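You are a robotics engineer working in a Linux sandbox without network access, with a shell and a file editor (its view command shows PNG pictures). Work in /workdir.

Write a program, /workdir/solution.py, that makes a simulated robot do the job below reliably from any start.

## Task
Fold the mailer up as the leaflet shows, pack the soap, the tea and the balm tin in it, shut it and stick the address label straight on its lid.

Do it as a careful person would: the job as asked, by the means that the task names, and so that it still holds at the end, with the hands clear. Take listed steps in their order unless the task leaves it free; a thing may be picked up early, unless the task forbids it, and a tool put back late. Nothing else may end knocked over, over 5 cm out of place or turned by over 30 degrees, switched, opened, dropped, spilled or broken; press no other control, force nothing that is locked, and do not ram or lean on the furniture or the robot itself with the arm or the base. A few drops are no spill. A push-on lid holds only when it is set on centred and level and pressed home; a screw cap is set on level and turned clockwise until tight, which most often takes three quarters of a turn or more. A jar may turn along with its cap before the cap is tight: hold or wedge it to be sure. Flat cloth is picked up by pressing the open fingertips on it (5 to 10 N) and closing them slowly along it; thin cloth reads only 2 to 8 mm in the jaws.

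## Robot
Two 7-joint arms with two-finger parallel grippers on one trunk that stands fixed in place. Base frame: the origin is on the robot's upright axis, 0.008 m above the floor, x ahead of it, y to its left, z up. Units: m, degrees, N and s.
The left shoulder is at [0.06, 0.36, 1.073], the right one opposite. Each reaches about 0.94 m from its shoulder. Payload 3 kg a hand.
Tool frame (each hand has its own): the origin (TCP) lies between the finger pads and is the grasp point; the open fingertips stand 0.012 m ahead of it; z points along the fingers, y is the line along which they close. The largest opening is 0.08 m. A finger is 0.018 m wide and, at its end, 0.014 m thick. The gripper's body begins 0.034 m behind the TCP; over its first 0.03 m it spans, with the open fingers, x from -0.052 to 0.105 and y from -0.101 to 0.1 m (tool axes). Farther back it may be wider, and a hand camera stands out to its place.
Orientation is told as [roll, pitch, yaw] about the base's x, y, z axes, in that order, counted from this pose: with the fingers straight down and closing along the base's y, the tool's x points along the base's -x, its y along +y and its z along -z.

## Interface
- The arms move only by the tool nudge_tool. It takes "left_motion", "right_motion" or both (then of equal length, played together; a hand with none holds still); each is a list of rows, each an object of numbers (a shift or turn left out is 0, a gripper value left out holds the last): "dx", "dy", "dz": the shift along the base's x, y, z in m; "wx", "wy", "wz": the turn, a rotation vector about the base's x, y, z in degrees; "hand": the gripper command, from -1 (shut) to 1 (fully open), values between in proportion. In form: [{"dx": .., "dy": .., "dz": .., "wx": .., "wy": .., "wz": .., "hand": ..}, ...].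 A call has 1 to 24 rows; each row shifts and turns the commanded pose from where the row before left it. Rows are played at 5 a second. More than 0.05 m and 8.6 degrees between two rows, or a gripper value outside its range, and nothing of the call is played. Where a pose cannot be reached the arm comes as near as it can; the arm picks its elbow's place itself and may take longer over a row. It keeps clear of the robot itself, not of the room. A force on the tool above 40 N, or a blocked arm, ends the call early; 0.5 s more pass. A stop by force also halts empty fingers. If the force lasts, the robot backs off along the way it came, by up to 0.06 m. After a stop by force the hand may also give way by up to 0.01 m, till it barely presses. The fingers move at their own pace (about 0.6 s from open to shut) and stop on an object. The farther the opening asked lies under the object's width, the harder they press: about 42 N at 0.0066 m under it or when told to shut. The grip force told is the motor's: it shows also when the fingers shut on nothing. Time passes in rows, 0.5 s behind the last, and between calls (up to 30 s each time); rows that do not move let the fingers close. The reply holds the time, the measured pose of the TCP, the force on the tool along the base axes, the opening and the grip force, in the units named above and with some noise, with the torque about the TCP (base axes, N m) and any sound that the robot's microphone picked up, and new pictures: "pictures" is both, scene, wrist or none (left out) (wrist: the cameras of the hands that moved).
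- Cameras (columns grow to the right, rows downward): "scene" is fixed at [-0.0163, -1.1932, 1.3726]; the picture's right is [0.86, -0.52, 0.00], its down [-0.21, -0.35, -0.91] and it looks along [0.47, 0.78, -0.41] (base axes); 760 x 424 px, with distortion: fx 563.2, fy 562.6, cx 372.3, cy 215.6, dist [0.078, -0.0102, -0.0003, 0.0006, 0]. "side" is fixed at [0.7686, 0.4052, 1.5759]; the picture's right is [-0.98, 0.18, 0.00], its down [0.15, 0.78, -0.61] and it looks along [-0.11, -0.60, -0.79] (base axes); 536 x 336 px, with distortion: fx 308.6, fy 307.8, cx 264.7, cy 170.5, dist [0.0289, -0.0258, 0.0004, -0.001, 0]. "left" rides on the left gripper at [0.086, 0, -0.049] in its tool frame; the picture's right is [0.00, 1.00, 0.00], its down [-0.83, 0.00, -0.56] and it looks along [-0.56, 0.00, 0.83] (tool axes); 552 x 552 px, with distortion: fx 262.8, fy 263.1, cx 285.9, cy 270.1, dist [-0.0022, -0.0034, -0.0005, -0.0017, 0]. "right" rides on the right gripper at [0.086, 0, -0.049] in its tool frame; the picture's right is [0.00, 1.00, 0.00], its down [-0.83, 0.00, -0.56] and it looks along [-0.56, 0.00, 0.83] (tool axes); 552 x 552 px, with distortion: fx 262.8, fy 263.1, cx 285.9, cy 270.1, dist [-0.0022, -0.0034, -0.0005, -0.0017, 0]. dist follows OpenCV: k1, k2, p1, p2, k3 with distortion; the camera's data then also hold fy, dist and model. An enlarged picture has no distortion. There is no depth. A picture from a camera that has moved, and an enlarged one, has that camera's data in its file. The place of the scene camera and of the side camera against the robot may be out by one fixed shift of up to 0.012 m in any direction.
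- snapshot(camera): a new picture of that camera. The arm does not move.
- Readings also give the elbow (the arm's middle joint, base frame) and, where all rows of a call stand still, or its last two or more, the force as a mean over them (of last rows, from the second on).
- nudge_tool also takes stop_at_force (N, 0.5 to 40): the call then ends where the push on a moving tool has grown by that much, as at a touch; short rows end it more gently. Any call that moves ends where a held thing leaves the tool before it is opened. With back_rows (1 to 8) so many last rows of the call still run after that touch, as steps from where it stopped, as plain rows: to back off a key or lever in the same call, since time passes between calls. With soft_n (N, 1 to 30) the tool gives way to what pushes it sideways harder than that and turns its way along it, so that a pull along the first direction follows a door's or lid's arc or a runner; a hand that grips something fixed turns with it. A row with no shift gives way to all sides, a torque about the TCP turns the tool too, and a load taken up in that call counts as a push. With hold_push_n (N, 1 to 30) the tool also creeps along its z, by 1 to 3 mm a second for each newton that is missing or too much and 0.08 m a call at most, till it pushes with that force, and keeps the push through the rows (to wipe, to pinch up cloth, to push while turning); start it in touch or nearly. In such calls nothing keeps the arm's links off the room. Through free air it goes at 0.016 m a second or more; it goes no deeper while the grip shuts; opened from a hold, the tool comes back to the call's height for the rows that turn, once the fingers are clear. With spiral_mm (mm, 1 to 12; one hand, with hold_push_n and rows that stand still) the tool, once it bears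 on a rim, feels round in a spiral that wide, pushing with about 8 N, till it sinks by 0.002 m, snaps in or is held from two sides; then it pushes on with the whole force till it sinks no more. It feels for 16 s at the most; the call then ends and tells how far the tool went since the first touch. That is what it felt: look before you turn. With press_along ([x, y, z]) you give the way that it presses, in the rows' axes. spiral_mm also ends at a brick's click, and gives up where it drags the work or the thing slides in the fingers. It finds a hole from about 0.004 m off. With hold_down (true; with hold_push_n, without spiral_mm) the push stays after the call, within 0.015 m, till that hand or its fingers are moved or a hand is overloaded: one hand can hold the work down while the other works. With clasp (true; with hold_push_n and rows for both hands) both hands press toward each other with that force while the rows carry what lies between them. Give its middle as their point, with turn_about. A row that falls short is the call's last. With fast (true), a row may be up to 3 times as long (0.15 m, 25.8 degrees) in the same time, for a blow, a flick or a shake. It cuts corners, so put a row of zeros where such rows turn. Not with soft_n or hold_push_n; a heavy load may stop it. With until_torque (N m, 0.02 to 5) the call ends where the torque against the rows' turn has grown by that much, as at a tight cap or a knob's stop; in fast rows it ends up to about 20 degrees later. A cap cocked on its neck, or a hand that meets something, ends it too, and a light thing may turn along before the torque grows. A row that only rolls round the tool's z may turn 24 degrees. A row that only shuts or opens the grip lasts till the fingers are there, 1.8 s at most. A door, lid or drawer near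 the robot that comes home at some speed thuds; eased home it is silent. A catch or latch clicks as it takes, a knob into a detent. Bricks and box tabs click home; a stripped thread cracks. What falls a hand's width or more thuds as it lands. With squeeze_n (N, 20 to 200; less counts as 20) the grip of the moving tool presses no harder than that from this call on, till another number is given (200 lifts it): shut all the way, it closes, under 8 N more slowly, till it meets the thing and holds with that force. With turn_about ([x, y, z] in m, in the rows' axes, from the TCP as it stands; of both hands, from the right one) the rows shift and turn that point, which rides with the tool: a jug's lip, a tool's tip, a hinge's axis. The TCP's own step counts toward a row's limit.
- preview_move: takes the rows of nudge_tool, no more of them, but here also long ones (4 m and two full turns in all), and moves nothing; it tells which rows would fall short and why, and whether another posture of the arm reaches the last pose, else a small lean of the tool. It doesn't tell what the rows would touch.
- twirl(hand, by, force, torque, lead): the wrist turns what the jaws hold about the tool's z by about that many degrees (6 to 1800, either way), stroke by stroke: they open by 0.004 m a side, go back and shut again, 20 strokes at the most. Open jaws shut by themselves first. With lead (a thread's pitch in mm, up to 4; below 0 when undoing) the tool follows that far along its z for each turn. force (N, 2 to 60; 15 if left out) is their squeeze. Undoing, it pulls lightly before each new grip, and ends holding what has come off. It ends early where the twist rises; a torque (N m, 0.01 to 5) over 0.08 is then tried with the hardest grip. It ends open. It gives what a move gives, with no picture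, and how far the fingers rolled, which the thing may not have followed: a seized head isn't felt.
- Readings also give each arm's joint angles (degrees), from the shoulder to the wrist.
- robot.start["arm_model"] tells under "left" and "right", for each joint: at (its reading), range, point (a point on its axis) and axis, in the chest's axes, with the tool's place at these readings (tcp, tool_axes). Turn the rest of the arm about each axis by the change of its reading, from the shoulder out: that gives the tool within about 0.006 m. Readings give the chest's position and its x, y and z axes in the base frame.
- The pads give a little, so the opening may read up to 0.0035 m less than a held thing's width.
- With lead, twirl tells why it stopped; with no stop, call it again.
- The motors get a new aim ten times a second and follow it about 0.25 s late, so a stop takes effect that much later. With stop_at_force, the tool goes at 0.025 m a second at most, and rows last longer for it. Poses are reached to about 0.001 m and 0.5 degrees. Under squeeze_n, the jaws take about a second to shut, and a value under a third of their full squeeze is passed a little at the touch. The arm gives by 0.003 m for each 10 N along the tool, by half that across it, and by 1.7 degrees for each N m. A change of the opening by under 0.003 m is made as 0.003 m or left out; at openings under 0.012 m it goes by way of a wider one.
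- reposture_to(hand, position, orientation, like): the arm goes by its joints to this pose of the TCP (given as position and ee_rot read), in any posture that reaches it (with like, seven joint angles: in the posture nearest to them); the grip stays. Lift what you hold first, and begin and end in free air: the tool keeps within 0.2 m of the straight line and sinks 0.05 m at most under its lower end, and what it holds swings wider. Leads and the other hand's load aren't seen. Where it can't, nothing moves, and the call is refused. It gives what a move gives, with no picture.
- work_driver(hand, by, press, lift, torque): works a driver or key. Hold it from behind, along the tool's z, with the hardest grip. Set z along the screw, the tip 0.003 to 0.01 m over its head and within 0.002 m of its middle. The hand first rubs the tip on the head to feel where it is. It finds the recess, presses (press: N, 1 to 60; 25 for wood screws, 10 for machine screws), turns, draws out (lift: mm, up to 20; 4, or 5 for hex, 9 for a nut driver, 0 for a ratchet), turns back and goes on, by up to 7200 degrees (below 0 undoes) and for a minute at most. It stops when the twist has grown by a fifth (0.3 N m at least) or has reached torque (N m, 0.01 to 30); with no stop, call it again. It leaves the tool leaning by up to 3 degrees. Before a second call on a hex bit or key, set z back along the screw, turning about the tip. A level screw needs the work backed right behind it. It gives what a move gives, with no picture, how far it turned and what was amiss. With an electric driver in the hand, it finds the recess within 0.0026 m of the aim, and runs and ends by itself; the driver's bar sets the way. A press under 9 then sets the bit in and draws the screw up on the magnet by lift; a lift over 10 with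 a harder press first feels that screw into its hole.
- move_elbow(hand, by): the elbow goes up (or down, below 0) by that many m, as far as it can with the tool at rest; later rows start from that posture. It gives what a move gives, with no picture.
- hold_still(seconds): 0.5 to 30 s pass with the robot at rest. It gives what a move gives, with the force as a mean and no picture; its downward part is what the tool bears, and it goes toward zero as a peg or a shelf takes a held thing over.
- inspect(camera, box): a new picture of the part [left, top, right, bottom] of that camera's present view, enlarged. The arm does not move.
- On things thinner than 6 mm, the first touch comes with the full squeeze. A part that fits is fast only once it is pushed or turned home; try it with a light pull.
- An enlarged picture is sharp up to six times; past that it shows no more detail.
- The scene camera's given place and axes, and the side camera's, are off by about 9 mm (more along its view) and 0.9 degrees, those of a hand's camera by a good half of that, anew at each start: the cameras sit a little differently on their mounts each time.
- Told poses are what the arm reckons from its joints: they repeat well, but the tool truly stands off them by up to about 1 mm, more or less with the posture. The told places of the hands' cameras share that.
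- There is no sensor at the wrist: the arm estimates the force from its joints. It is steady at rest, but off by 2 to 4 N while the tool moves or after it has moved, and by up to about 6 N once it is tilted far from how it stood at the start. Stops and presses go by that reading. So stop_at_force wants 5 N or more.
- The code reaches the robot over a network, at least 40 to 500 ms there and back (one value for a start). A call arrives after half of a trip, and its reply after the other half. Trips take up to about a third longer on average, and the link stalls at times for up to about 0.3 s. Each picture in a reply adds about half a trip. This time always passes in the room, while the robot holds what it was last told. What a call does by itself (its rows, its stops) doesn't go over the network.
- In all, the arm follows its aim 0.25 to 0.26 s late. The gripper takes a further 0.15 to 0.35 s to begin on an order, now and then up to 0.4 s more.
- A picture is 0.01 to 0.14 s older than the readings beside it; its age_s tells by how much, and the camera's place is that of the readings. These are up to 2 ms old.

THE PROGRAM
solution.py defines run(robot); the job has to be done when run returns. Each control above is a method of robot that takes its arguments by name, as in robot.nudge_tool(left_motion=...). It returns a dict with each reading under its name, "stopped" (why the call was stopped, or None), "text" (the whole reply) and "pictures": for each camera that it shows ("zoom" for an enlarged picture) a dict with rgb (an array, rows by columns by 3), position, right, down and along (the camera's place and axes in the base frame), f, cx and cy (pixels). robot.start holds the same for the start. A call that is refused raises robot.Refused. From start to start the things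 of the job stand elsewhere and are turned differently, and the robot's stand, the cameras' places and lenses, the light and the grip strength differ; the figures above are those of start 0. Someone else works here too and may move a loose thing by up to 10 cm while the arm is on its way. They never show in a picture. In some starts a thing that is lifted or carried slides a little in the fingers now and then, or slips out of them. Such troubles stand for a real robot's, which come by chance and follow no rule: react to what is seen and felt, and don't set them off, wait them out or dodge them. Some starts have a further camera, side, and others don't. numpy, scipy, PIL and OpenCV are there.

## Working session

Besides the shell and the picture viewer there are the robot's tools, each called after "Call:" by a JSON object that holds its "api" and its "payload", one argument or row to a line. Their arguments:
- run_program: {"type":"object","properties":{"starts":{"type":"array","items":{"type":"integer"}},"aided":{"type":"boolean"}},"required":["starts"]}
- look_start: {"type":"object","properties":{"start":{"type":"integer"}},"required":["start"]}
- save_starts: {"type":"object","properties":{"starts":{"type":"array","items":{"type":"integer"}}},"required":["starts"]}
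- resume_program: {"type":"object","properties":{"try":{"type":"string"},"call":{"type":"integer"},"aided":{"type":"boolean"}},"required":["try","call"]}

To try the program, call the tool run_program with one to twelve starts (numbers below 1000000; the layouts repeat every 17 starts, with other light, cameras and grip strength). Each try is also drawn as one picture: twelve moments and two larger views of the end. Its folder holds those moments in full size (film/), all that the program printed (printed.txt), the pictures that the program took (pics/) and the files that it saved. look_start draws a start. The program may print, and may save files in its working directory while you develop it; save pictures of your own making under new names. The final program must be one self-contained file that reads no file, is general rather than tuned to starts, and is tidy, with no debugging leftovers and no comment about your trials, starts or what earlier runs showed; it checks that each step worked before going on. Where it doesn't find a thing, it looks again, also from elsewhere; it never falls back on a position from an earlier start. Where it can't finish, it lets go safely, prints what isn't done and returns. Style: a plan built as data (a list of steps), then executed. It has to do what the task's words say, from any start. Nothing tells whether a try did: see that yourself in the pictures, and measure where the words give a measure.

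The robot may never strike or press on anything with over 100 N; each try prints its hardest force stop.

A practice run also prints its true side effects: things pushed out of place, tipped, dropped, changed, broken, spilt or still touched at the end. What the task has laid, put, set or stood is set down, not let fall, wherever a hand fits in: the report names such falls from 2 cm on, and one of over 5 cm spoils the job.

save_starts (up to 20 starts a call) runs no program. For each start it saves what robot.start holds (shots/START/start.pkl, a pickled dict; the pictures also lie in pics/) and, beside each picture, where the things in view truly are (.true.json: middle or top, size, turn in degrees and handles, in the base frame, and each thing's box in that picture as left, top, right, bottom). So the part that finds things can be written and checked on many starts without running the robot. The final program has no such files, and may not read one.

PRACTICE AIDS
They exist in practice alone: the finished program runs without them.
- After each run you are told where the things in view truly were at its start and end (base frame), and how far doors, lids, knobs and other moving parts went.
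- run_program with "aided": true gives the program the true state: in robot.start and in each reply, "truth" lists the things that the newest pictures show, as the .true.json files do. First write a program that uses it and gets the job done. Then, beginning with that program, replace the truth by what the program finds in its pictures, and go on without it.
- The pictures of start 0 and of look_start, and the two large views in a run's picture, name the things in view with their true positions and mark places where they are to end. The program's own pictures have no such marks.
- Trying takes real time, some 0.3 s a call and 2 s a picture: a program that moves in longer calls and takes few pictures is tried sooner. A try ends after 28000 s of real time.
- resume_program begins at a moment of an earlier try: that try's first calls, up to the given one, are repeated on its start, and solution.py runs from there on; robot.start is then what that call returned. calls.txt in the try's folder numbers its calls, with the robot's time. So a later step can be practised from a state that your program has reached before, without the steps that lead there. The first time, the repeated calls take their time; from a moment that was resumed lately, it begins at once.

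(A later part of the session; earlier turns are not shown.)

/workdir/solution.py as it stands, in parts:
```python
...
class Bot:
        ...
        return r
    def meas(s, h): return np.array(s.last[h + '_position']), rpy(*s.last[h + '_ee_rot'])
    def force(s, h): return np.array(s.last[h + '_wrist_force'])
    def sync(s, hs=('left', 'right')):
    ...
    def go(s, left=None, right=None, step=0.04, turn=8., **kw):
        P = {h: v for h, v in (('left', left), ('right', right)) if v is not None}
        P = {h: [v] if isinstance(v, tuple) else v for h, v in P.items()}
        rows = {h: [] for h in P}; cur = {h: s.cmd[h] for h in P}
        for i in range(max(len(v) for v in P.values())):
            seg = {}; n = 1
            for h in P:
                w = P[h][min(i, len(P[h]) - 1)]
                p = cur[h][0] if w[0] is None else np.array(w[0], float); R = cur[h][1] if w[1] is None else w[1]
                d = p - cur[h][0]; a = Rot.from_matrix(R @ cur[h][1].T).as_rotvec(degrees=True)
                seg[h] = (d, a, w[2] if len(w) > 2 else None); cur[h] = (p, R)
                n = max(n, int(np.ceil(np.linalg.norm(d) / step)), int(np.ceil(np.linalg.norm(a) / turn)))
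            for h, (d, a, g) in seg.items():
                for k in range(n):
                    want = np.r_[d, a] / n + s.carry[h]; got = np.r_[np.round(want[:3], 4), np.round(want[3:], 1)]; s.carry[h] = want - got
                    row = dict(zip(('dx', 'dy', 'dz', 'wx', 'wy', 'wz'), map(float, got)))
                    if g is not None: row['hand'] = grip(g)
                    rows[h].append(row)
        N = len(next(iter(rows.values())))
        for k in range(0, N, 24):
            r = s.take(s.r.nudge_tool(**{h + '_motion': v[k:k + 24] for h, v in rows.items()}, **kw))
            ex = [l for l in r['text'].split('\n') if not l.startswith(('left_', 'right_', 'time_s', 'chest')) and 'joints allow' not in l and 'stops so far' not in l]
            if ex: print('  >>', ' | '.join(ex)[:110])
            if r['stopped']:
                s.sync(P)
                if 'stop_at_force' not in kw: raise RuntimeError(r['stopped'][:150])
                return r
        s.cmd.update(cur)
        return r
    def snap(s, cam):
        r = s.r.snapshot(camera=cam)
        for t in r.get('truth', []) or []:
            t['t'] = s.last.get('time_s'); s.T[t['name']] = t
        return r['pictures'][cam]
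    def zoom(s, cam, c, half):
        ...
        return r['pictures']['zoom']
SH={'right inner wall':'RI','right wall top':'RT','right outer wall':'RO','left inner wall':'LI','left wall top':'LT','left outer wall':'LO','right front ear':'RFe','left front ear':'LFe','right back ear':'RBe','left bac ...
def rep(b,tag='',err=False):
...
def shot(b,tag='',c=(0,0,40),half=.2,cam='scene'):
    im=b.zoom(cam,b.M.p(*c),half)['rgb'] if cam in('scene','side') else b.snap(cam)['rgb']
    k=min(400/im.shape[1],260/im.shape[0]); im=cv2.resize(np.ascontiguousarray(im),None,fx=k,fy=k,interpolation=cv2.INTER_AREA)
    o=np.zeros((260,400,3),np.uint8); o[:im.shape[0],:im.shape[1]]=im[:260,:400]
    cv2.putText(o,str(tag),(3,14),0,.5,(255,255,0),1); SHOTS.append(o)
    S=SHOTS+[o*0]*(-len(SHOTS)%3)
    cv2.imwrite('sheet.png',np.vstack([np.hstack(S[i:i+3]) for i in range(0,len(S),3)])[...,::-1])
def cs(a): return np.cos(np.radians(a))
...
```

View /tmp/m.png

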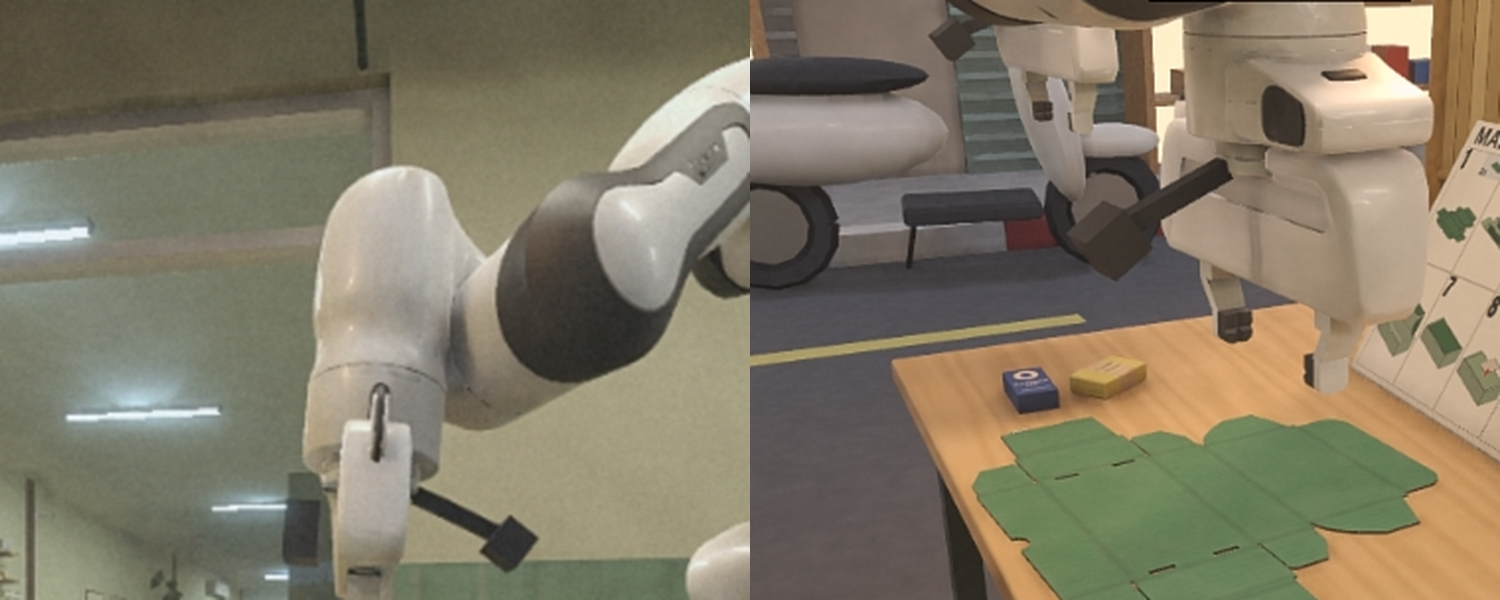

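```bash
cd /workdir; cat > dev/core.py <<'EOF'
from collections import namedtuple

import cv2
import numpy as np
from scipy.optimize import least_squares
from scipy.spatial.transform import Rotation

HANDS = ('left', 'right')
OTHER = {'left': 'right', 'right': 'left'}
DOWNWARD = np.diag([-1.0, 1.0, -1.0])
UP = np.array([0.0, 0.0, 1.0])
TIP = 12.3
TWIST_RANGE = {'left': (-250.0, 110.0), 'right': (-110.0, 250.0)}

Pose = namedtuple('Pose', 'p R gap')


class Trouble(Exception):
    """A step did not come off."""


def sin(degrees):
    return np.sin(np.radians(degrees))


def cos(degrees):
    return np.cos(np.radians(degrees))


def wrap(degrees, period=360.0):
    return (degrees + period / 2) % period - period / 2


def heading(vector):
    return float(np.degrees(np.arctan2(vector[1], vector[0])))


def unit(vector):
    vector = np.asarray(vector, float)
    return vector / np.linalg.norm(vector)


def turn(rotation_vector):
    return Rotation.from_rotvec(rotation_vector, degrees=True).as_matrix()


def spin(degrees):
    return turn(UP * degrees)


def turn_between(start, end):
    return Rotation.from_matrix(end @ start.T).as_rotvec(degrees=True)


def axes_from(z, x):
    z = unit(z)
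    x = unit(np.asarray(x, float) - z * np.dot(z, x))
    return np.column_stack([x, np.cross(z, x), z])


def leaning(towards_x=0.0, towards_y=0.0):
    """Where the fingers point when the wrist leans that many degrees towards +x and +y."""
    return unit([-np.tan(np.radians(towards_x)), -np.tan(np.radians(towards_y)), -1.0])


def raised(pose, height):
    return pose._replace(p=pose.p + UP * height)


def drawn_back(pose, distance):
    return pose._replace(p=pose.p - pose.R[:, 2] * distance)


class Frame:
    """An origin and three axes in the base frame; the axes may be mirrored."""

    def __init__(self, origin, axes):
        self.origin, self.axes = np.asarray(origin, float), np.asarray(axes, float)

    @property
    def yaw(self):
        return heading(self.axes[:, 0])

    def out(self, points):
        return self.origin + np.asarray(points, float) @ self.axes.T

    def into(self, points):
        return (np.asarray(points, float) - self.origin) @ self.axes

    def sub(self, origin=(0, 0, 0), x=(1, 0, 0), y=(0, 1, 0), z=(0, 0, 1)):
        return Frame(self.out(origin), self.axes @ np.column_stack([x, y, z]))

    def pose(self, point, camera, gap, fingers=(0, 0, -1), at=(0, 0, TIP), side=None):
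        """The hand with its point `at` on `point`; `at` counts its y towards `side`."""
        R = axes_from(self.axes @ fingers, self.axes @ camera)
        at = np.array(at, float)
        if side is not None:
            at[1] *= np.sign(R[:, 1] @ (self.axes @ side))
        return Pose(self.out(point) - R @ at, R, gap)


class Rig:
    """The two arms, moved by poses in millimetres."""

    def __init__(self, robot):
        self.robot, self.reply = robot, robot.start
        self.aim = {hand: self.measured(hand) for hand in HANDS}
        self.heard = ''

    def measured(self, hand):
        R = Rotation.from_euler('xyz', self.reply[hand + '_ee_rot'], degrees=True).as_matrix() @ DOWNWARD
        return Pose(np.array(self.reply[hand + '_position']) * 1000, R, self.gap(hand))

    def gap(self, hand):
        return self.reply[hand + '_gripper_width'] * 1000

    def force(self, hand):
        return np.array(self.reply[hand + '_wrist_force'])

    def rows(self, paths, step, swing):
        """Rows through the poses, both hands in step, and where the rounded rows end."""
        rows, ends = {hand: [] for hand in paths}, {hand: self.aim[hand] for hand in paths}
        for index in range(max(map(len, paths.values()))):
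            goals = {hand: path[min(index, len(path) - 1)] for hand, path in paths.items()}
            count = int(np.ceil(max(max(np.linalg.norm(goal.p - ends[hand].p) / step, 1,
                                        np.linalg.norm(turn_between(ends[hand].R, goal.R)) / swing)
                                    for hand, goal in goals.items())))
            for hand, goal in goals.items():
                for left in range(count, 0, -1):
                    end = ends[hand]
                    shift = np.round((goal.p - end.p) / left, 1)
                    twist = np.round(turn_between(end.R, goal.R) / left, 1)
                    values = [*(shift / 1000), *twist, np.clip(goal.gap / 40 - 1, -1, 1)]
                    rows[hand].append(dict(zip(('dx', 'dy', 'dz', 'wx', 'wy', 'wz', 'hand'), map(float, values))))
                    ends[hand] = Pose(end.p + shift, turn(twist) @ end.R, goal.gap)
        return rows, ends

    def move(self, paths, step=30.0, swing=8.0, **options):
        """Plays the paths; tells whether an asked-for touch ended them."""
        paths = {hand: [path] if isinstance(path, Pose) else path for hand, path in paths.items()}
        rows, ends = self.rows(paths, step, swing)
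        for first in range(0, max(map(len, rows.values())), 24):
            motions = {hand + '_motion': part[first:first + 24] for hand, part in rows.items()}
            self.reply = self.robot.nudge_tool(**motions, **options)
            self.heard += self.reply['text']
            if self.reply['stopped']:
                for hand in paths:
                    self.aim[hand] = self.measured(hand)._replace(gap=self.aim[hand].gap)
                if 'stop_at_force' in options:
                    return True
                raise Trouble(self.reply['stopped'])
        self.aim.update(ends)
        return False

    def grip(self, hand, gap, **options):
        self.move({hand: [self.aim[hand]._replace(gap=gap)] * 2}, **options)

    def touch(self, hand, pose, force=6):
        """Moves gently towards the pose and gives the pose of the touch, or None."""
        if self.move({hand: pose}, step=2, stop_at_force=force):
            return self.aim[hand]
        return None

    @staticmethod
    def way_over(hand, start, goal, height):
        """Up to the height, across with the wrist turning inside its range, and down."""
        parts = []
        for pose in (start, goal):
            axis = np.cross(-UP, pose.R[:, 2])
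            tilt = axis / max(np.linalg.norm(axis), 1e-9) * np.degrees(np.arccos(np.clip(-pose.R[2, 2], -1, 1)))
            low = TWIST_RANGE[hand][0]
            parts.append((tilt, (heading(-(turn(-tilt) @ pose.R)[:, 0]) - low) % 360 + low))
        (tilt0, twist0), (tilt1, twist1) = parts
        above = [np.array([*pose.p[:2], max(pose.p[2], height)]) for pose in (start, goal)]
        path = [start._replace(p=above[0])]
        for part in np.linspace(0, 1, int(abs(twist1 - twist0) // 60) + 2)[1:]:
            R = turn(tilt0 + (tilt1 - tilt0) * part) @ spin(twist0 + (twist1 - twist0) * part) @ DOWNWARD
            path.append(Pose(above[0] + (above[1] - above[0]) * part, R, goal.gap))
        return path + [goal]

    def travel(self, hand, goal, height):
        self.move({hand: self.way_over(hand, self.aim[hand], goal, height)})
EOF
cat > dev/dbg.py <<'EOF'

# ---------------------------------------------------------------- development helpers
np.set_printoptions(precision=1, suppress=True, linewidth=200)
SH={'right inner wall':'RI','right wall top':'RT','right outer wall':'RO','left inner wall':'LI','left wall top':'LT','left outer wall':'LO','right front ear':'RFe','left front ear':'LFe','right back ear':'RBe','left back ear':'LBe','front wall':'F','back wall':'B','lid':'Lid','tuck flap':'Tk','left lid wing':'LW','right lid wing':'RW'}
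class Spy:
    def __init__(s,robot):
        s.r=robot; s.start=robot.start; s.Refused=robot.Refused; s.T={}; s.n=0; s.shots=[]; s.seen={}; s.cams={}; s.note(robot.start); s.last=robot.start
        global SPY; SPY=s
    def note(s,r):
        for t in r.get('truth') or []: s.T[t['name']]=t
        for k,v in (r.get('pictures') or {}).items(): s.cams[k]=v
    def __getattr__(s,name):
        def f(**k):
            r=getattr(s.r,name)(**k); s.n+=1; s.note(r)
            if 'left_position' in r: s.last=r
            if name=='nudge_tool':
                ex=[l for l in r['text'].split('\n') if not l.startswith(('left_','right_','time_s','chest')) and 'joints allow' not in l and 'stops so far' not in l and not('stop_at_force' in k and 'stopped in row' in l and 'limit at 40' not in l)]
                if ex: print(f'  >>{s.n}',' | '.join(ex)[:130])
            return r
        return f
def tframe(zt=None):
    m=SPY.T['mailer']; c=np.array(m['centre'])*1000
    return Frame([c[0],c[1],zt if zt else ZT[0]],spin(m['yaw']))
ZT=[0]
def tzt():
    m=SPY.T['mailer']; ZT[0]=(m['foot_top_z'][0]+m['centre'][2]-.0015)*500; return ZT[0]
def rep(tag='',M=None,full=False):
    now={SH[k[7:]]:round(x['now']) for k,x in SPY.T.items() if 'moves' in x}
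    a=' '.join(f'{k}={v}' for k,v in sorted(now.items()) if (abs(v-SPY.seen.get(k,0))>1 or (full and v)))
    SPY.seen.update({k:v for k,v in now.items() if abs(v-SPY.seen.get(k,0))>1})
    m=SPY.T['mailer']; M=M or tframe(); q=M.into(np.array(m['centre'])*1000)
    f=lambda h:','.join(f'{x:.0f}' for x in np.array(SPY.last[h+'_wrist_force'])@M.axes)
    print(f"{tag}: {a} |{q[0]:.0f},{q[1]:.0f} {wrap(m['yaw']-M.yaw):.0f} t{m['tilt']}|{f('left')}|{f('right')}")
def shot(tag='',c=(0,0,40),half=200,cam='scene',M=None):
    if cam in('scene','side'):
        if cam not in SPY.cams: SPY.snapshot(camera=cam)
        p=SPY.cams[cam]; d=(M or tframe()).out(c)/1000-p['position']; z=d@p['along']
        u=p['cx']+p['f']*(d@p['right'])/z; v=p['cy']+p['f']*(d@p['down'])/z; k=p['f']*half/1000/z; H,W=p['rgb'].shape[:2]
        im=SPY.inspect(camera=cam,box=[int(max(0,u-k)),int(max(0,v-k*.56)),int(min(W,u+k)),int(min(H,v+k*.56))])['pictures']['zoom']['rgb']
    else: im=SPY.snapshot(camera=cam)['pictures'][cam]['rgb']
    sheet(im,tag)
def sheet(im,tag=''):
    k=min(440/im.shape[1],250/im.shape[0]); im=cv2.resize(np.ascontiguousarray(im),None,fx=k,fy=k,interpolation=cv2.INTER_AREA)
    o=np.zeros((250,440,3),np.uint8); o[:im.shape[0],:im.shape[1]]=im[:250,:440]
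    cv2.putText(o,str(tag),(3,14),0,.5,(255,255,0),1); SPY.shots.append(o)
    S=SPY.shots+[o*0]*(-len(SPY.shots)%3)
    cv2.imwrite('sheet.png',np.vstack([np.hstack(S[i:i+3]) for i in range(0,len(S),3)])[...,::-1])
EOF
cat > dev/steps.py <<'EOF'


def press_on(rig, hand, pose, depth=6.0):
    """Sets the fingertips on the board and presses it to the table."""
    rig.move({hand: raised(pose, 7)})
    touched = rig.touch(hand, raised(pose, -8))
    if touched is None:
        raise Trouble('nothing to hold down was felt')
    rig.move({hand: raised(touched, -depth)}, step=3)


def prise_up(rig, hand, edge, reach, top, gap=50, camera=(0, -1, 0), bite=4.0):
    """Lifts a flat flap by the friction of one pad on its cut edge; `edge` has x pointing away from the flap."""
    def pad(out, height, lean):
        return edge.pose((out, 0, height), camera, gap, leaning(lean), (0, gap / 2, TIP), side=(1, 0, 0))

    start = pad(8, 0, 5)
    rig.travel(hand, raised(start, 8), edge.origin[2] + 130)
    touched = rig.touch(hand, raised(start, -8))
    floor = touched.p[2] - start.p[2] - 0.3
    for goal in top:
        rig.move({hand: [pad(6, floor, 5), pad(-bite, floor, 5)]}, step=4)
        rep('in')
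        heights = [height for height in (3, 7, 12, 18, 25, 33, 42, 55, 70, 90, 110) if height <= goal]
        rig.move({hand: [pad(-bite - reach + np.sqrt(reach ** 2 - height ** 2), floor + height * 0.9, min(25, 5 + 1.2 * height))
                         for height in heights]})
        rep(f'up{goal}')
        rig.move({hand: pad(8, floor + goal * 0.4, 5)}, step=10)
        rep('off')
EOF
cat > mk.sh <<'EOF'
#!/bin/bash
# experiment: core + steps + helpers + stdin
cd /workdir; cat dev/core.py dev/steps.py dev/dbg.py - > solution.py; python3 -m py_compile solution.py
EOF
chmod +x mk.sh; ./mk.sh <<'EOF'
def run(robot):
    rig=Rig(Spy(robot)); zt=tzt(); M=tframe()
    hold=M.pose((0,38,3),(0,1,0),60,leaning(0,28),(7,0,TIP-1))
    rig.travel('left',raised(hold,30),zt+150); press_on(rig,'left',hold)
    prise_up(rig,'right',M.sub((25,-106.6,0),(0,-1,0),(1,0,0)),54,(7,18,33),gap=40)
    shot('prised',M=M)
    H=M.sub((0,-52.5,1.5),(0,-1,0),(1,0,0))
    def push(a,r=42): return H.pose((r*cos(a)+1.5*sin(a),0,max(1,r*sin(a)-1.5*cos(a))),(1,0,0),50,leaning(28),(-7,0,TIP-1))
    rig.travel('right',H.pose((62,0,10),(1,0,0),50,leaning(28),(-7,0,TIP-1)),zt+100)
    rig.move({'right':[push(a) for a in range(15,91,5)]}); rep(90,M); shot(90,M=M)
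    rig.move({'right':[push(a) for a in range(95,151,5)]}); rep(150,M)
    for a in (155,160,165): rig.move({'right':push(a)}); rep(a,M)
    shot(165,M=M)
    rig.move({'right':[push(a) for a in range(160,59,-10)]}); rep('rest',M); shot('rest',M=M)
    rig.move({'right':raised(rig.aim['right'],150),'left':raised(rig.aim['left'],150)}); rep('end',M); print(SPY.n)
EOF
```

```text
(no output)
```

Call:
{"api": "run_program", "payload": {
  "starts": [15],
  "aided": true
}}

```text
start 15: the program ran to its end; ended at 46 s after 27 calls; force stops 0; side effects: none; picture: runs/027_start15/film.png
truly, at the start (base frame, m): mailer middle [0.647, -0.155, 0.733], turned -1.0 degrees; soap middle [0.563, 0.153, 0.743], turned -77.0 degrees; mailer inside top [0.648, -0.151, 0.735], turned -1.0 degrees; tea middle [0.764, 0.209, 0.743], turned -60.0 degrees; balm tin middle [0.639, -0.331, 0.742], turned 17.0 degrees; address label middle [0.814, -0.453, 0.807], turned -118.0 degrees; mailer left front ear middle [0.524, -0.232, 0.733], turned to -0.0 degrees (shut 90.0, open 0.0); mailer left inner wall middle [0.455, -0.153, 0.733], turned to -0.0 degrees (shut 90.0, open 0.0); mailer left wall top middle [0.486, -0.153, 0.733], turned to -0.0 degrees (shut 90.0, open 0.0); mailer left outer wall middle [0.516, -0.153, 0.733], turned to -0.0 degrees (shut 90.0, open 0.0); mailer left lid wing middle [0.538, 0.005, 0.733], turned to 0.0 degrees (shut 90.0, open 0.0); mailer left back ear middle [0.526, -0.075, 0.733], turned to 0.0 degrees (shut 90.0, open 0.0); mailer front wall middle [0.646, -0.235, 0.733], turned to -0.0 degrees (shut 90.0, open 0.0); mailer tuck flap middle [0.651, 0.078, 0.733], turned to -0.0 degrees (shut 90.0, open 0.0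); mailer lid middle [0.65, 0.003, 0.733], turned to -0.0 degrees (shut 90.0, open 0.0); mailer back wall middle [0.649, -0.075, 0.733], turned to -0.0 degrees (shut 90.0, open 0.0)
truly, at the end (base frame, m): mailer middle [0.649, -0.151, 0.733], turned 0.0 degrees; soap middle [0.563, 0.153, 0.743], turned -77.0 degrees; mailer inside top [0.649, -0.147, 0.735], turned 0.0 degrees; tea middle [0.764, 0.209, 0.743], turned -60.0 degrees; balm tin middle [0.639, -0.331, 0.742], turned 17.0 degrees; address label middle [0.814, -0.453, 0.807], turned -118.0 degrees; mailer back wall middle [0.65, -0.071, 0.733], turned to -0.0 degrees (shut 90.0, open 0.0); mailer front wall middle [0.648, -0.231, 0.733], turned to 0.0 degrees (shut 90.0, open 0.0); mailer lid middle [0.65, 0.007, 0.733], turned to 0.0 degrees (shut 90.0, open 0.0); mailer left back ear middle [0.527, -0.072, 0.733], turned to 0.0 degrees (shut 90.0, open 0.0); mailer right back ear middle [0.772, -0.073, 0.733], turned to 0.0 degrees (shut 90.0, open 0.0); mailer left outer wall middle [0.518, -0.15, 0.733], turned to 0.0 degrees (shut 90.0, open 0.0); mailer right outer wall middle [0.78, -0.152, 0.733], turned to 0.0 degrees (shut 90.0, open 0.0); mailer left front ear middle [0.526, -0.229, 0.733], turned to 0.0 degrees (shut 90.0, open 0.0); mailer right front ear middle [0.771, -0.231, 0.733], turned to 0.0 degrees (shut 90.0, open 0.0); mailer left wall top middle [0.487, -0.15, 0.733], turned to -0.0 degrees (shut 90.0, open 0.0)
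truly, parts that move: mailer left front ear turns from 90 (shut) to 0 (open) degrees: -0 at the start, -0 to -0 on the way, 0 at the end; mailer left inner wall turns from 90 (shut) to 0 (open) degrees: -0 at the start, -0 to -0 on the way, -0 at the end; mailer left wall top turns from 90 (shut) to 0 (open) degrees: -0 at the start, -0 to -0 on the way, -0 at the end; mailer left outer wall turns from 90 (shut) to 0 (open) degrees: -0 at the start, -0 to -0 on the way, 0 at the end; mailer left lid wing turns from 90 (shut) to 0 (open) degrees: 0 at the start, 0 to 0 on the way, 0 at the end; mailer left back ear turns from 90 (shut) to 0 (open) degrees: 0 at the start, 0 to 0 on the way, 0 at the end; mailer front wall turns from 90 (shut) to 0 (open) degrees: -0 at the start, -0 to -0 on the way, 0 at the end; mailer tuck flap turns from 90 (shut) to 0 (open) degrees: -0 at the start, -0 to -0 on the way, -0 at the end
in:  |0,0 0 t0|1,1,3|-2,-4,3
up7:  |0,0 0 t0|1,1,3|-0,1,-0
off:  |0,0 0 t0|1,-0,4|-0,-0,1
in:  |0,0 0 t0|1,0,3|-2,-6,4
up18:  |0,0 0 t0|1,0,3|0,-0,-1
off:  |0,0 0 t0|1,0,3|0,0,1
in:  |0,0 0 t0|1,1,4|0,-4,3
up33:  |0,0 0 t0|1,-0,3|-0,-0,-1
off:  |0,0 0 t0|1,-0,3|-0,-2,-1
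90:  |2,4 1 t0|0,-1,2|0,-2,-1
150:  |2,4 1 t0|-0,-1,3|-0,-1,1
155:  |2,4 1 t0|-0,-1,3|0,0,0
160:  |2,4 1 t0|-0,-1,3|1,-1,1
165:  |2,4 1 t0|-1,-1,3|-0,-1,1
rest:  |2,4 1 t0|0,-1,3|-1,2,-0
end:  |2,4 1 t0|1,-0,1|0,-0,-1
27
```

```bash
cd /workdir; head -12 runs/027_start15/calls.txt | cut -c1-420
```

```text
1 4.0 s nudge_tool
2 4.9 s nudge_tool
3 6.7 s nudge_tool
4 7.8 s nudge_tool
5 11.4 s nudge_tool
6 13.2 s nudge_tool
7 14.6 s nudge_tool
8 15.7 s nudge_tool
9 16.8 s nudge_tool
10 18.2 s nudge_tool
11 19.7 s nudge_tool
12 21.0 s nudge_tool
```

```bash
cd /workdir; ./mk.sh <<'EOF'
def run(robot):
    rig=Rig(Spy(robot)); zt=tzt(); M=tframe()
    edge=M.sub((25,-106.6,0),(0,-1,0),(1,0,0))
    for h,pose in (('left',M.pose((0,38,3),(0,1,0),60,leaning(0,28),(7,0,TIP-1))),('right',edge.pose((8,0,0),(0,-1,0),40,leaning(5),(0,20,TIP),side=(1,0,0))),('right',edge.pose((8,0,0),(0,-1,0),70,leaning(4),(0,35,TIP),side=(1,0,0)))):
        rig.travel(h,raised(pose,8),zt+150)
        for k in range(2):
            t=rig.touch(h,raised(pose,-8)); print(h,'touch',t.p-pose.p,rig.force(h),rig.reply['stopped'][:300] if k==0 and h=='left' else '')
            rig.move({h:raised(pose,8)})
        o=[]
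        for z in np.arange(5,-4,-1.):
            rig.move({h:[raised(pose,z)]*3}); o.append(f'{z:.0f}:{rig.measured(h).p[2]-pose.p[2]:.1f}/{rig.force(h)[2]:.0f}')
        print(*o); rig.move({h:raised(pose,8)})
EOF
```

```text
(no output)
```

Call:
{"api": "run_program", "payload": {
  "starts": [15],
  "aided": true
}}

```text
start 15: the program ran to its end; ended at 64 s after 45 calls; force stops 0; side effects: none; picture: runs/028_start15/film.png
truly, at the start (base frame, m): mailer middle [0.647, -0.155, 0.733], turned -1.0 degrees; soap middle [0.563, 0.153, 0.743], turned -77.0 degrees; mailer inside top [0.648, -0.151, 0.735], turned -1.0 degrees; tea middle [0.764, 0.209, 0.743], turned -60.0 degrees; balm tin middle [0.639, -0.331, 0.742], turned 17.0 degrees; address label middle [0.814, -0.453, 0.807], turned -118.0 degrees; mailer left front ear middle [0.524, -0.232, 0.733], turned to -0.0 degrees (shut 90.0, open 0.0); mailer left inner wall middle [0.455, -0.153, 0.733], turned to -0.0 degrees (shut 90.0, open 0.0); mailer left wall top middle [0.486, -0.153, 0.733], turned to -0.0 degrees (shut 90.0, open 0.0); mailer left outer wall middle [0.516, -0.153, 0.733], turned to -0.0 degrees (shut 90.0, open 0.0); mailer left lid wing middle [0.538, 0.005, 0.733], turned to 0.0 degrees (shut 90.0, open 0.0); mailer left back ear middle [0.526, -0.075, 0.733], turned to 0.0 degrees (shut 90.0, open 0.0); mailer front wall middle [0.646, -0.235, 0.733], turned to -0.0 degrees (shut 90.0, open 0.0); mailer tuck flap middle [0.651, 0.078, 0.733], turned to -0.0 degrees (shut 90.0, open 0.0); mailer lid middle [0.65, 0.003, 0.733], turned to -0.0 degrees (shut 90.0, open 0.0); mailer back wall middle [0.649, -0.075, 0.733], turned to -0.0 degrees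 (shut 90.0, open 0.0)
truly, at the end (base frame, m): mailer middle [0.648, -0.156, 0.733], turned -1.0 degrees; soap middle [0.563, 0.153, 0.743], turned -77.0 degrees; mailer inside top [0.648, -0.152, 0.735], turned -1.0 degrees; tea middle [0.764, 0.209, 0.743], turned -60.0 degrees; balm tin middle [0.639, -0.331, 0.742], turned 17.0 degrees; address label middle [0.814, -0.453, 0.807], turned -118.0 degrees; mailer front wall middle [0.647, -0.235, 0.733], turned to 0.0 degrees (shut 90.0, open 0.0); mailer back wall middle [0.649, -0.075, 0.733], turned to 0.0 degrees (shut 90.0, open 0.0); mailer right front ear middle [0.77, -0.236, 0.733], turned to 0.0 degrees (shut 90.0, open 0.0); mailer lid middle [0.65, 0.003, 0.733], turned to 0.0 degrees (shut 90.0, open 0.0); mailer left back ear middle [0.526, -0.075, 0.733], turned to 0.0 degrees (shut 90.0, open 0.0); mailer right back ear middle [0.772, -0.079, 0.733], turned to 0.0 degrees (shut 90.0, open 0.0); mailer right outer wall middle [0.779, -0.157, 0.733], turned to 0.0 degrees (shut 90.0, open 0.0); mailer left outer wall middle [0.517, -0.154, 0.733], turned to 0.0 degrees (shut 90.0, open 0.0); mailer left front ear middle [0.524, -0.232, 0.733], turned to 0.0 degrees (shut 90.0, open 0.0); mailer right wall top middle [0.81, -0.158, 0.733], turned to -0.0 degrees (shut 90.0, open 0.0)
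truly, parts that move: mailer left front ear turns from 90 (shut) to 0 (open) degrees: -0 at the start, -0 to -0 on the way, 0 at the end; mailer left inner wall turns from 90 (shut) to 0 (open) degrees: -0 at the start, -0 to -0 on the way, -0 at the end; mailer left wall top turns from 90 (shut) to 0 (open) degrees: -0 at the start, -0 to -0 on the way, -0 at the end; mailer left outer wall turns from 90 (shut) to 0 (open) degrees: -0 at the start, -0 to -0 on the way, 0 at the end; mailer left lid wing turns from 90 (shut) to 0 (open) degrees: 0 at the start, 0 to 0 on the way, 0 at the end; mailer left back ear turns from 90 (shut) to 0 (open) degrees: 0 at the start, 0 to 0 on the way, 0 at the end; mailer front wall turns from 90 (shut) to 0 (open) degrees: -0 at the start, -0 to -0 on the way, 0 at the end; mailer tuck flap turns from 90 (shut) to 0 (open) degrees: -0 at the start, -0 to -0 on the way, -0 at the end
left touch [ 0.4 -0.1  2.1] [1.3 0.  2.4] stopped in row 6 (left hand): the force on the tool changed by as much as was asked; the commanded pose now lies on the row's line, as far along as the tool got
left touch [-0.1  0.1  2.1] [0.9 1.5 3.7] 
5:4.7/4 4:3.7/4 3:2.8/4 2:2.2/5 1:2.1/7 0:2.1/9 -1:2.0/11 -2:2.0/13 -3:1.9/14
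right touch [0.1 0.5 1.2] [ 0.5 -0.4  0.2] 
right touch [-0.1 -0.5  1.4] [-0.3  0.4  1.3] 
5:4.7/0 4:3.9/0 3:2.6/1 2:1.6/1 1:1.0/2 0:0.9/3 -1:0.8/6 -2:0.8/8 -3:0.7/10
right touch [ 0.8 -0.4  1.2] [ 0.2 -2.5  1.8] 
right touch [-0.8 -0.4  3.3] [-0.4 -1.5  0.6] 
5:5.4/1 4:4.7/2 3:4.0/2 2:2.4/2 1:2.0/3 0:0.8/4 -1:0.7/6 -2:0.6/8 -3:0.5/11
```

```bash
cd /workdir; python3 - <<'EOF'
s=open('dev/core.py').read()
a=s.index("    def touch(self"); b=s.index("    @staticmethod")
s=s[:a]+'''    def bear(self, hand, pose, way, lag, reach=6.0):
        """Pushes along `way` from the pose till the arm gives by `lag` (about 2 N a millimetre).

        Tells how far past the pose it met something, or None where it met nothing within `reach`.
        """
        depth = lag
        for _ in range(12):
            self.move({hand: pose._replace(p=pose.p + way * depth)}, step=4)
            met = (self.measured(hand).p - pose.p) @ way
            if abs(depth - met - lag) < 0.6:
                return met
            if met > reach:
                break
            depth = met + lag
        return None

'''+s[b:]
open('dev/core.py','w').write(s)
s=open('dev/steps.py').read()
s=s.replace('''    rig.move({hand: raised(pose, 7)})
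    touched = rig.touch(hand, raised(pose, -8))
    if touched is None:
        raise Trouble('nothing to hold down was felt')
    rig.move({hand: raised(touched, -depth)}, step=3)
''','''    rig.move({hand: raised(pose, 7)})
    if rig.bear(hand, pose, -UP, depth) is None:
        raise Trouble('nothing to hold down was felt')
''').replace('depth=6.0','depth=9.0').replace('''    touched = rig.touch(hand, raised(start, -8))
    floor = touched.p[2] - start.p[2] - 0.3
''','''    floor = -rig.bear(hand, start, -UP, 2.5) - 0.5
''')
open('dev/steps.py','w').write(s)
EOF
cat > /tmp/e.py <<'EOF'
def run(robot):
    rig=Rig(Spy(robot)); zt=tzt(); M=tframe()
    hold=M.pose((0,38,3),(0,1,0),60,leaning(0,28),(9,0,TIP))
    rig.travel('left',raised(hold,30),zt+150); press_on(rig,'left',hold)
    prise_up(rig,'right',M.sub((25,-106.6,0),(0,-1,0),(1,0,0)),54,(7,18,33),gap=40)
    shot('prised',M=M)
    H=M.sub((0,-52.5,1.5),(0,-1,0),(1,0,0))
    def push(a,r=42): return H.pose((r*cos(a)+1.5*sin(a),0,max(1,r*sin(a)-1.5*cos(a))),(1,0,0),50,leaning(28),(-8,0,TIP-.5))
    rig.travel('right',H.pose((62,0,10),(1,0,0),50,leaning(28),(-8,0,TIP-.5)),zt+100)
    rig.move({'right':[push(a) for a in range(15,91,5)]}); rep(90,M); shot(90,M=M)
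    rig.move({'right':[push(a) for a in range(95,151,5)]}); rep(150,M)
    for a in (155,160,165): rig.move({'right':push(a)}); rep(a,M)
    shot(165,M=M)
    rig.move({'right':[push(a) for a in range(160,59,-10)]}); rep('rest',M); shot('rest',M=M)
    rig.move({'right':raised(rig.aim['right'],150),'left':raised(rig.aim['left'],150)}); rep('end',M); print(SPY.n)
EOF
./mk.sh < /tmp/e.py
```

```text
(no output)
```

Call:
{"api": "run_program", "payload": {
  "starts": [15],
  "aided": true
}}

```text
start 15: the program ran to its end; ended at 45 s after 27 calls; force stops 0; side effects: none; picture: runs/029_start15/film.png
truly, at the start (base frame, m): mailer middle [0.647, -0.155, 0.733], turned -1.0 degrees; soap middle [0.563, 0.153, 0.743], turned -77.0 degrees; mailer inside top [0.648, -0.151, 0.735], turned -1.0 degrees; tea middle [0.764, 0.209, 0.743], turned -60.0 degrees; balm tin middle [0.639, -0.331, 0.742], turned 17.0 degrees; address label middle [0.814, -0.453, 0.807], turned -118.0 degrees; mailer left front ear middle [0.524, -0.232, 0.733], turned to -0.0 degrees (shut 90.0, open 0.0); mailer left inner wall middle [0.455, -0.153, 0.733], turned to -0.0 degrees (shut 90.0, open 0.0); mailer left wall top middle [0.486, -0.153, 0.733], turned to -0.0 degrees (shut 90.0, open 0.0); mailer left outer wall middle [0.516, -0.153, 0.733], turned to -0.0 degrees (shut 90.0, open 0.0); mailer left lid wing middle [0.538, 0.005, 0.733], turned to 0.0 degrees (shut 90.0, open 0.0); mailer left back ear middle [0.526, -0.075, 0.733], turned to 0.0 degrees (shut 90.0, open 0.0); mailer front wall middle [0.646, -0.235, 0.733], turned to -0.0 degrees (shut 90.0, open 0.0); mailer tuck flap middle [0.651, 0.078, 0.733], turned to -0.0 degrees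 (shut 90.0, open 0.0); mailer lid middle [0.65, 0.003, 0.733], turned to -0.0 degrees (shut 90.0, open 0.0); mailer back wall middle [0.649, -0.075, 0.733], turned to -0.0 degrees (shut 90.0, open 0.0)
truly, at the end (base frame, m): mailer middle [0.649, -0.154, 0.733], turned 0.0 degrees; soap middle [0.563, 0.153, 0.743], turned -77.0 degrees; mailer inside top [0.649, -0.15, 0.735], turned 0.0 degrees; tea middle [0.764, 0.209, 0.743], turned -60.0 degrees; balm tin middle [0.639, -0.331, 0.742], turned 17.0 degrees; address label middle [0.814, -0.453, 0.807], turned -118.0 degrees; mailer back wall middle [0.65, -0.074, 0.733], turned to 0.2 degrees (shut 90.0, open 0.0); mailer front wall middle [0.648, -0.234, 0.734], turned to 0.6 degrees (shut 90.0, open 0.0); mailer lid middle [0.65, 0.005, 0.733], turned to 0.1 degrees (shut 90.0, open 0.0); mailer left back ear middle [0.527, -0.074, 0.733], turned to 0.0 degrees (shut 90.0, open 0.0); mailer right back ear middle [0.772, -0.076, 0.733], turned to 0.0 degrees (shut 90.0, open 0.0); mailer left outer wall middle [0.518, -0.153, 0.734], turned to 0.4 degrees (shut 90.0, open 0.0); mailer right outer wall middle [0.78, -0.155, 0.733], turned to 0.3 degrees (shut 90.0, open 0.0); mailer left wall top middle [0.487, -0.153, 0.734], turned to -0.0 degrees (shut 90.0, open 0.0); mailer left front ear middle [0.526, -0.232, 0.734], turned to -0.0 degrees (shut 90.0, open 0.0); mailer left lid wing middle [0.538, 0.006, 0.733], turned to 0.0 degrees (shut 90.0, open 0.0)
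truly, parts that move: mailer left front ear turns from 90 (shut) to 0 (open) degrees: -0 at the start, -0 to -0 on the way, -0 at the end; mailer left inner wall turns from 90 (shut) to 0 (open) degrees: -0 at the start, -0 to -0 on the way, -0 at the end; mailer left wall top turns from 90 (shut) to 0 (open) degrees: -0 at the start, -0 to -0 on the way, -0 at the end; mailer left outer wall turns from 90 (shut) to 0 (open) degrees: -0 at the start, -0 to 0.5 on the way, 0.4 at the end; mailer left lid wing turns from 90 (shut) to 0 (open) degrees: 0 at the start, 0 to 0 on the way, 0 at the end; mailer left back ear turns from 90 (shut) to 0 (open) degrees: 0 at the start, 0 to 0 on the way, 0 at the end; mailer front wall turns from 90 (shut) to 0 (open) degrees: -0 at the start, -0 to 7.6 on the way, 0.6 at the end; mailer tuck flap turns from 90 (shut) to 0 (open) degrees: -0 at the start, -0 to -0 on the way, -0 at the end
in:  |0,0 0 t0|-3,2,18|-1,-8,2
up7:  |0,0 0 t0|-3,2,18|0,-0,-0
off:  |0,0 0 t0|-2,1,18|0,0,1
in:  |0,0 0 t0|-3,3,18|-0,-8,2
up18: B=3 F=8 |0,0 0 t3|-3,4,19|1,-8,-2
off: B=0 F=0 |0,0 0 t0|-2,2,18|1,0,0
in:  |0,0 0 t0|-2,3,18|-1,-8,4
up33:  |0,0 0 t0|-2,4,18|0,1,-0
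off:  |0,0 0 t0|-2,3,18|0,1,0
90:  |2,1 1 t0|-2,3,18|0,-1,-0
150:  |2,1 1 t0|-2,3,18|2,-0,0
155:  |2,1 1 t0|-2,3,18|0,0,1
160:  |2,1 1 t0|-2,3,18|1,-0,1
165:  |2,1 1 t0|-2,3,18|1,-0,0
rest:  |2,1 1 t0|-2,3,18|-0,1,1
end:  |2,1 1 t0|2,0,0|0,0,-1
27
```

```bash
cd /workdir; python3 - <<'EOF'
s=open('dev/steps.py').read()
a=s.index("def prise_up")
s=s[:a]+'''def prise_up(rig, hand, edge, reach, top, camera=(0, -1, 0), gap=60, bite=5.5):
    """Lifts a flat flap by the friction of one pad on its cut edge; `edge` has x pointing away from the flap."""
    def pad(out, height, lean):
        return edge.pose((out, 0, height), camera, gap, leaning(lean), (0, gap / 2, TIP), side=(1, 0, 0))

    start = pad(8, 0, 3.5)
    rig.travel(hand, raised(start, 8), edge.origin[2] + 130)
    floor = -rig.bear(hand, start, -UP, 2.5) - 0.5
    met = rig.bear(hand, pad(0, floor, 3.5), -edge.axes[:, 0], bite - 1)
    rep(f'in {floor:.1f} {met}')
    heights = np.linspace(0, 1, 9)[1:] ** 1.4 * top
    rig.move({hand: [pad(np.sqrt((reach - bite - met) ** 2 - height ** 2) - reach, floor + height, min(25, 3.5 + 0.4 * height))
                     for height in heights]})
    rep(f'up')
    rig.move({hand: [pad(np.sqrt((reach - bite) ** 2 - height ** 2) - reach, floor + height, min(25, 3.5 + 0.4 * height))
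                     for height in heights[:2:-1]] + [pad(10, top * 0.3, 15)]})
    rep('off')
'''
open('dev/steps.py','w').write(s)
EOF
cat > /tmp/e.py <<'EOF'
def run(robot):
    rig=Rig(Spy(robot)); zt=tzt(); M=tframe()
    A='left' if M.axes[1,1]>0 else 'right'; B=OTHER[A]; su=np.sign(M.axes[0,0]); M0=M; M=M.sub(x=(su,0,0))
    hold=lambda u,v,l=25:M.pose((u,v,3),(0,1,0),60,leaning(0,l),(9,0,TIP))
    rig.travel(A,raised(hold(0,75),30),zt+150); press_on(rig,A,hold(0,75),10)
    prise_up(rig,B,M.sub((22,-106.6,0),(0,-1,0),(1,0,0)),155,90)
    shot('prised',M=M)
    H=M.sub((0,-52.5,1.5),(0,-1,0),(1,0,0))
    def tip(s,w): return H.pose((s,22,w),(1,0,0),50,leaning(29),(-8.5,0,TIP))
    def push(a,r=42): return tip(r*cos(a)+1.5*sin(a),max(9.5,r*sin(a)-1.5*cos(a)))
    rig.travel(B,tip(75,12),zt+100); rig.move({B:tip(48,9.5)}); rep('under',M0); shot('under',M=M)
    rig.move({A:[raised(hold(0,75),25),raised(hold(-22,10),25)]},step=10); rep('hop',M0)
    rig.move({A:raised(hold(-22,10),-9)},step=4); rep('pressed',M0); shot('pressed',M=M)
    rig.move({B:[push(a) for a in range(15,76,5)]}); rep(75,M0)
    rig.move({B:[push(a) for a in range(70,14,-10)]}); rep('back',M0)
    rig.move({A:[raised(hold(-22,10),15),raised(hold(-22,28,28),15)]},step=10);  press_on(rig,A,hold(-22,28,28),10)
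    rig.move({B:[push(a) for a in range(20,91,5)]}); rep(90,M0); shot(90,M=M)
    rig.move({B:[push(a) for a in range(95,151,5)]}); rep(150,M0)
    for a in (160,170): rig.move({B:tip(42*cos(a),42*sin(a)+1.5+8.7)}); rep(a,M0)
    shot(165,M=M)
    rig.move({B:[push(a) for a in range(150,59,-10)]}); rep('rest',M0); shot('rest',M=M)
    rig.move({h:raised(rig.aim[h],150) for h in HANDS}); rep('end',M0); print(SPY.n)
EOF
./mk.sh < /tmp/e.py
```

```text
(no output)
```

Call:
{"api": "run_program", "payload": {
  "starts": [15],
  "aided": true
}}

```text
start 15: the program ran to its end; ended at 52 s after 29 calls; force stops 0; side effects: none; picture: runs/030_start15/film.png
truly, at the start (base frame, m): mailer middle [0.647, -0.155, 0.733], turned -1.0 degrees; soap middle [0.563, 0.153, 0.743], turned -77.0 degrees; mailer inside top [0.648, -0.151, 0.735], turned -1.0 degrees; tea middle [0.764, 0.209, 0.743], turned -60.0 degrees; balm tin middle [0.639, -0.331, 0.742], turned 17.0 degrees; address label middle [0.814, -0.453, 0.807], turned -118.0 degrees; mailer left front ear middle [0.524, -0.232, 0.733], turned to -0.0 degrees (shut 90.0, open 0.0); mailer left inner wall middle [0.455, -0.153, 0.733], turned to -0.0 degrees (shut 90.0, open 0.0); mailer left wall top middle [0.486, -0.153, 0.733], turned to -0.0 degrees (shut 90.0, open 0.0); mailer left outer wall middle [0.516, -0.153, 0.733], turned to -0.0 degrees (shut 90.0, open 0.0); mailer left lid wing middle [0.538, 0.005, 0.733], turned to 0.0 degrees (shut 90.0, open 0.0); mailer left back ear middle [0.526, -0.075, 0.733], turned to 0.0 degrees (shut 90.0, open 0.0); mailer front wall middle [0.646, -0.235, 0.733], turned to -0.0 degrees (shut 90.0, open 0.0); mailer tuck flap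 middle [0.651, 0.078, 0.733], turned to -0.0 degrees (shut 90.0, open 0.0); mailer lid middle [0.65, 0.003, 0.733], turned to -0.0 degrees (shut 90.0, open 0.0); mailer back wall middle [0.649, -0.075, 0.733], turned to -0.0 degrees (shut 90.0, open 0.0)
truly, at the end (base frame, m): mailer middle [0.65, -0.152, 0.742], turned 0.0 degrees; soap middle [0.563, 0.153, 0.743], turned -77.0 degrees; mailer inside top [0.65, -0.148, 0.743], turned 0.0 degrees; tea middle [0.764, 0.209, 0.743], turned -60.0 degrees; balm tin middle [0.639, -0.331, 0.742], turned 17.0 degrees; address label middle [0.814, -0.453, 0.807], turned -118.0 degrees; mailer front wall middle [0.65, -0.204, 0.778], turned to 79.0 degrees (shut 90.0, open 0.0); mailer back wall middle [0.65, -0.073, 0.733], turned to 9.4 degrees (shut 90.0, open 0.0); mailer left front ear middle [0.528, -0.208, 0.777], turned to -9.7 degrees (shut 90.0, open 0.0); mailer left outer wall middle [0.519, -0.152, 0.742], turned to 0.1 degrees (shut 90.0, open 0.0); mailer right front ear middle [0.773, -0.208, 0.777], turned to -9.7 degrees (shut 90.0, open 0.0); mailer left back ear middle [0.528, -0.074, 0.733], turned to 0.1 degrees (shut 90.0, open 0.0); mailer left wall top middle [0.488, -0.152, 0.742], turned to -0.0 degrees (shut 90.0, open 0.0); mailer lid middle [0.65, 0.006, 0.733], turned to 0.1 degrees (shut 90.0, open 0.0); mailer right outer wall middle [0.781, -0.152, 0.742], turned to 0.1 degrees (shut 90.0, open 0.0); mailer right back ear middle [0.773, -0.074, 0.733], turned to 0.0 degrees (shut 90.0, open 0.0)
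truly, parts that move: mailer left front ear turns from 90 (shut) to 0 (open) degrees: -0 at the start, -24.9 to -0 on the way, -9.7 at the end; mailer left inner wall turns from 90 (shut) to 0 (open) degrees: -0 at the start, -0 to -0 on the way, -0 at the end; mailer left wall top turns from 90 (shut) to 0 (open) degrees: -0 at the start, -0 to -0 on the way, -0 at the end; mailer left outer wall turns from 90 (shut) to 0 (open) degrees: -0 at the start, -0 to 3.2 on the way, 0.1 at the end; mailer left lid wing turns from 90 (shut) to 0 (open) degrees: 0 at the start, 0 to 0.1 on the way, 0.1 at the end; mailer left back ear turns from 90 (shut) to 0 (open) degrees: 0 at the start, 0 to 0.1 on the way, 0.1 at the end; mailer front wall turns from 90 (shut) to 0 (open) degrees: -0 at the start, -0 to 146.1 on the way, 79 at the end; mailer tuck flap turns from 90 (shut) to 0 (open) degrees: -0 at the start, -0 to -0 on the way, -0 at the end
in 0.0 0.48512678321660024:  |0,0 0 t0|-5,2,20|-1,-8,2
up: B=32 F=8 LO=3 RO=3 |0,0 0 t33|-5,4,20|1,-10,3
off: B=11 F=1 |0,0 0 t11|-4,4,20|0,-0,-0
under:  |2,1 0 t11|-3,3,20|1,-0,0
hop: LO=1 RO=1 |1,1 0 t11|2,0,1|0,0,1
pressed: F=14 |1,0 0 t2|-5,4,20|1,-2,-4
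75: F=71 |2,1 1 t0|-2,5,18|1,-7,-2
back: F=34 |2,1 1 t0|-2,6,18|0,0,0
90: B=9 F=86 |3,1 1 t0|-2,3,22|-0,-6,-0
150: F=140 LFe=-10 RFe=-10 |3,1 1 t0|-1,3,21|-2,-7,9
160: F=142 LFe=-14 RFe=-14 |3,2 1 t0|-1,5,21|-2,-11,5
170: F=146 LFe=-23 RFe=-23 |3,2 1 t0|-1,5,21|-3,-10,15
rest: F=79 LFe=-10 RFe=-10 |3,2 1 t0|-1,5,21|0,2,-1
end:  |3,3 1 t10|1,1,2|0,-1,0
29
```

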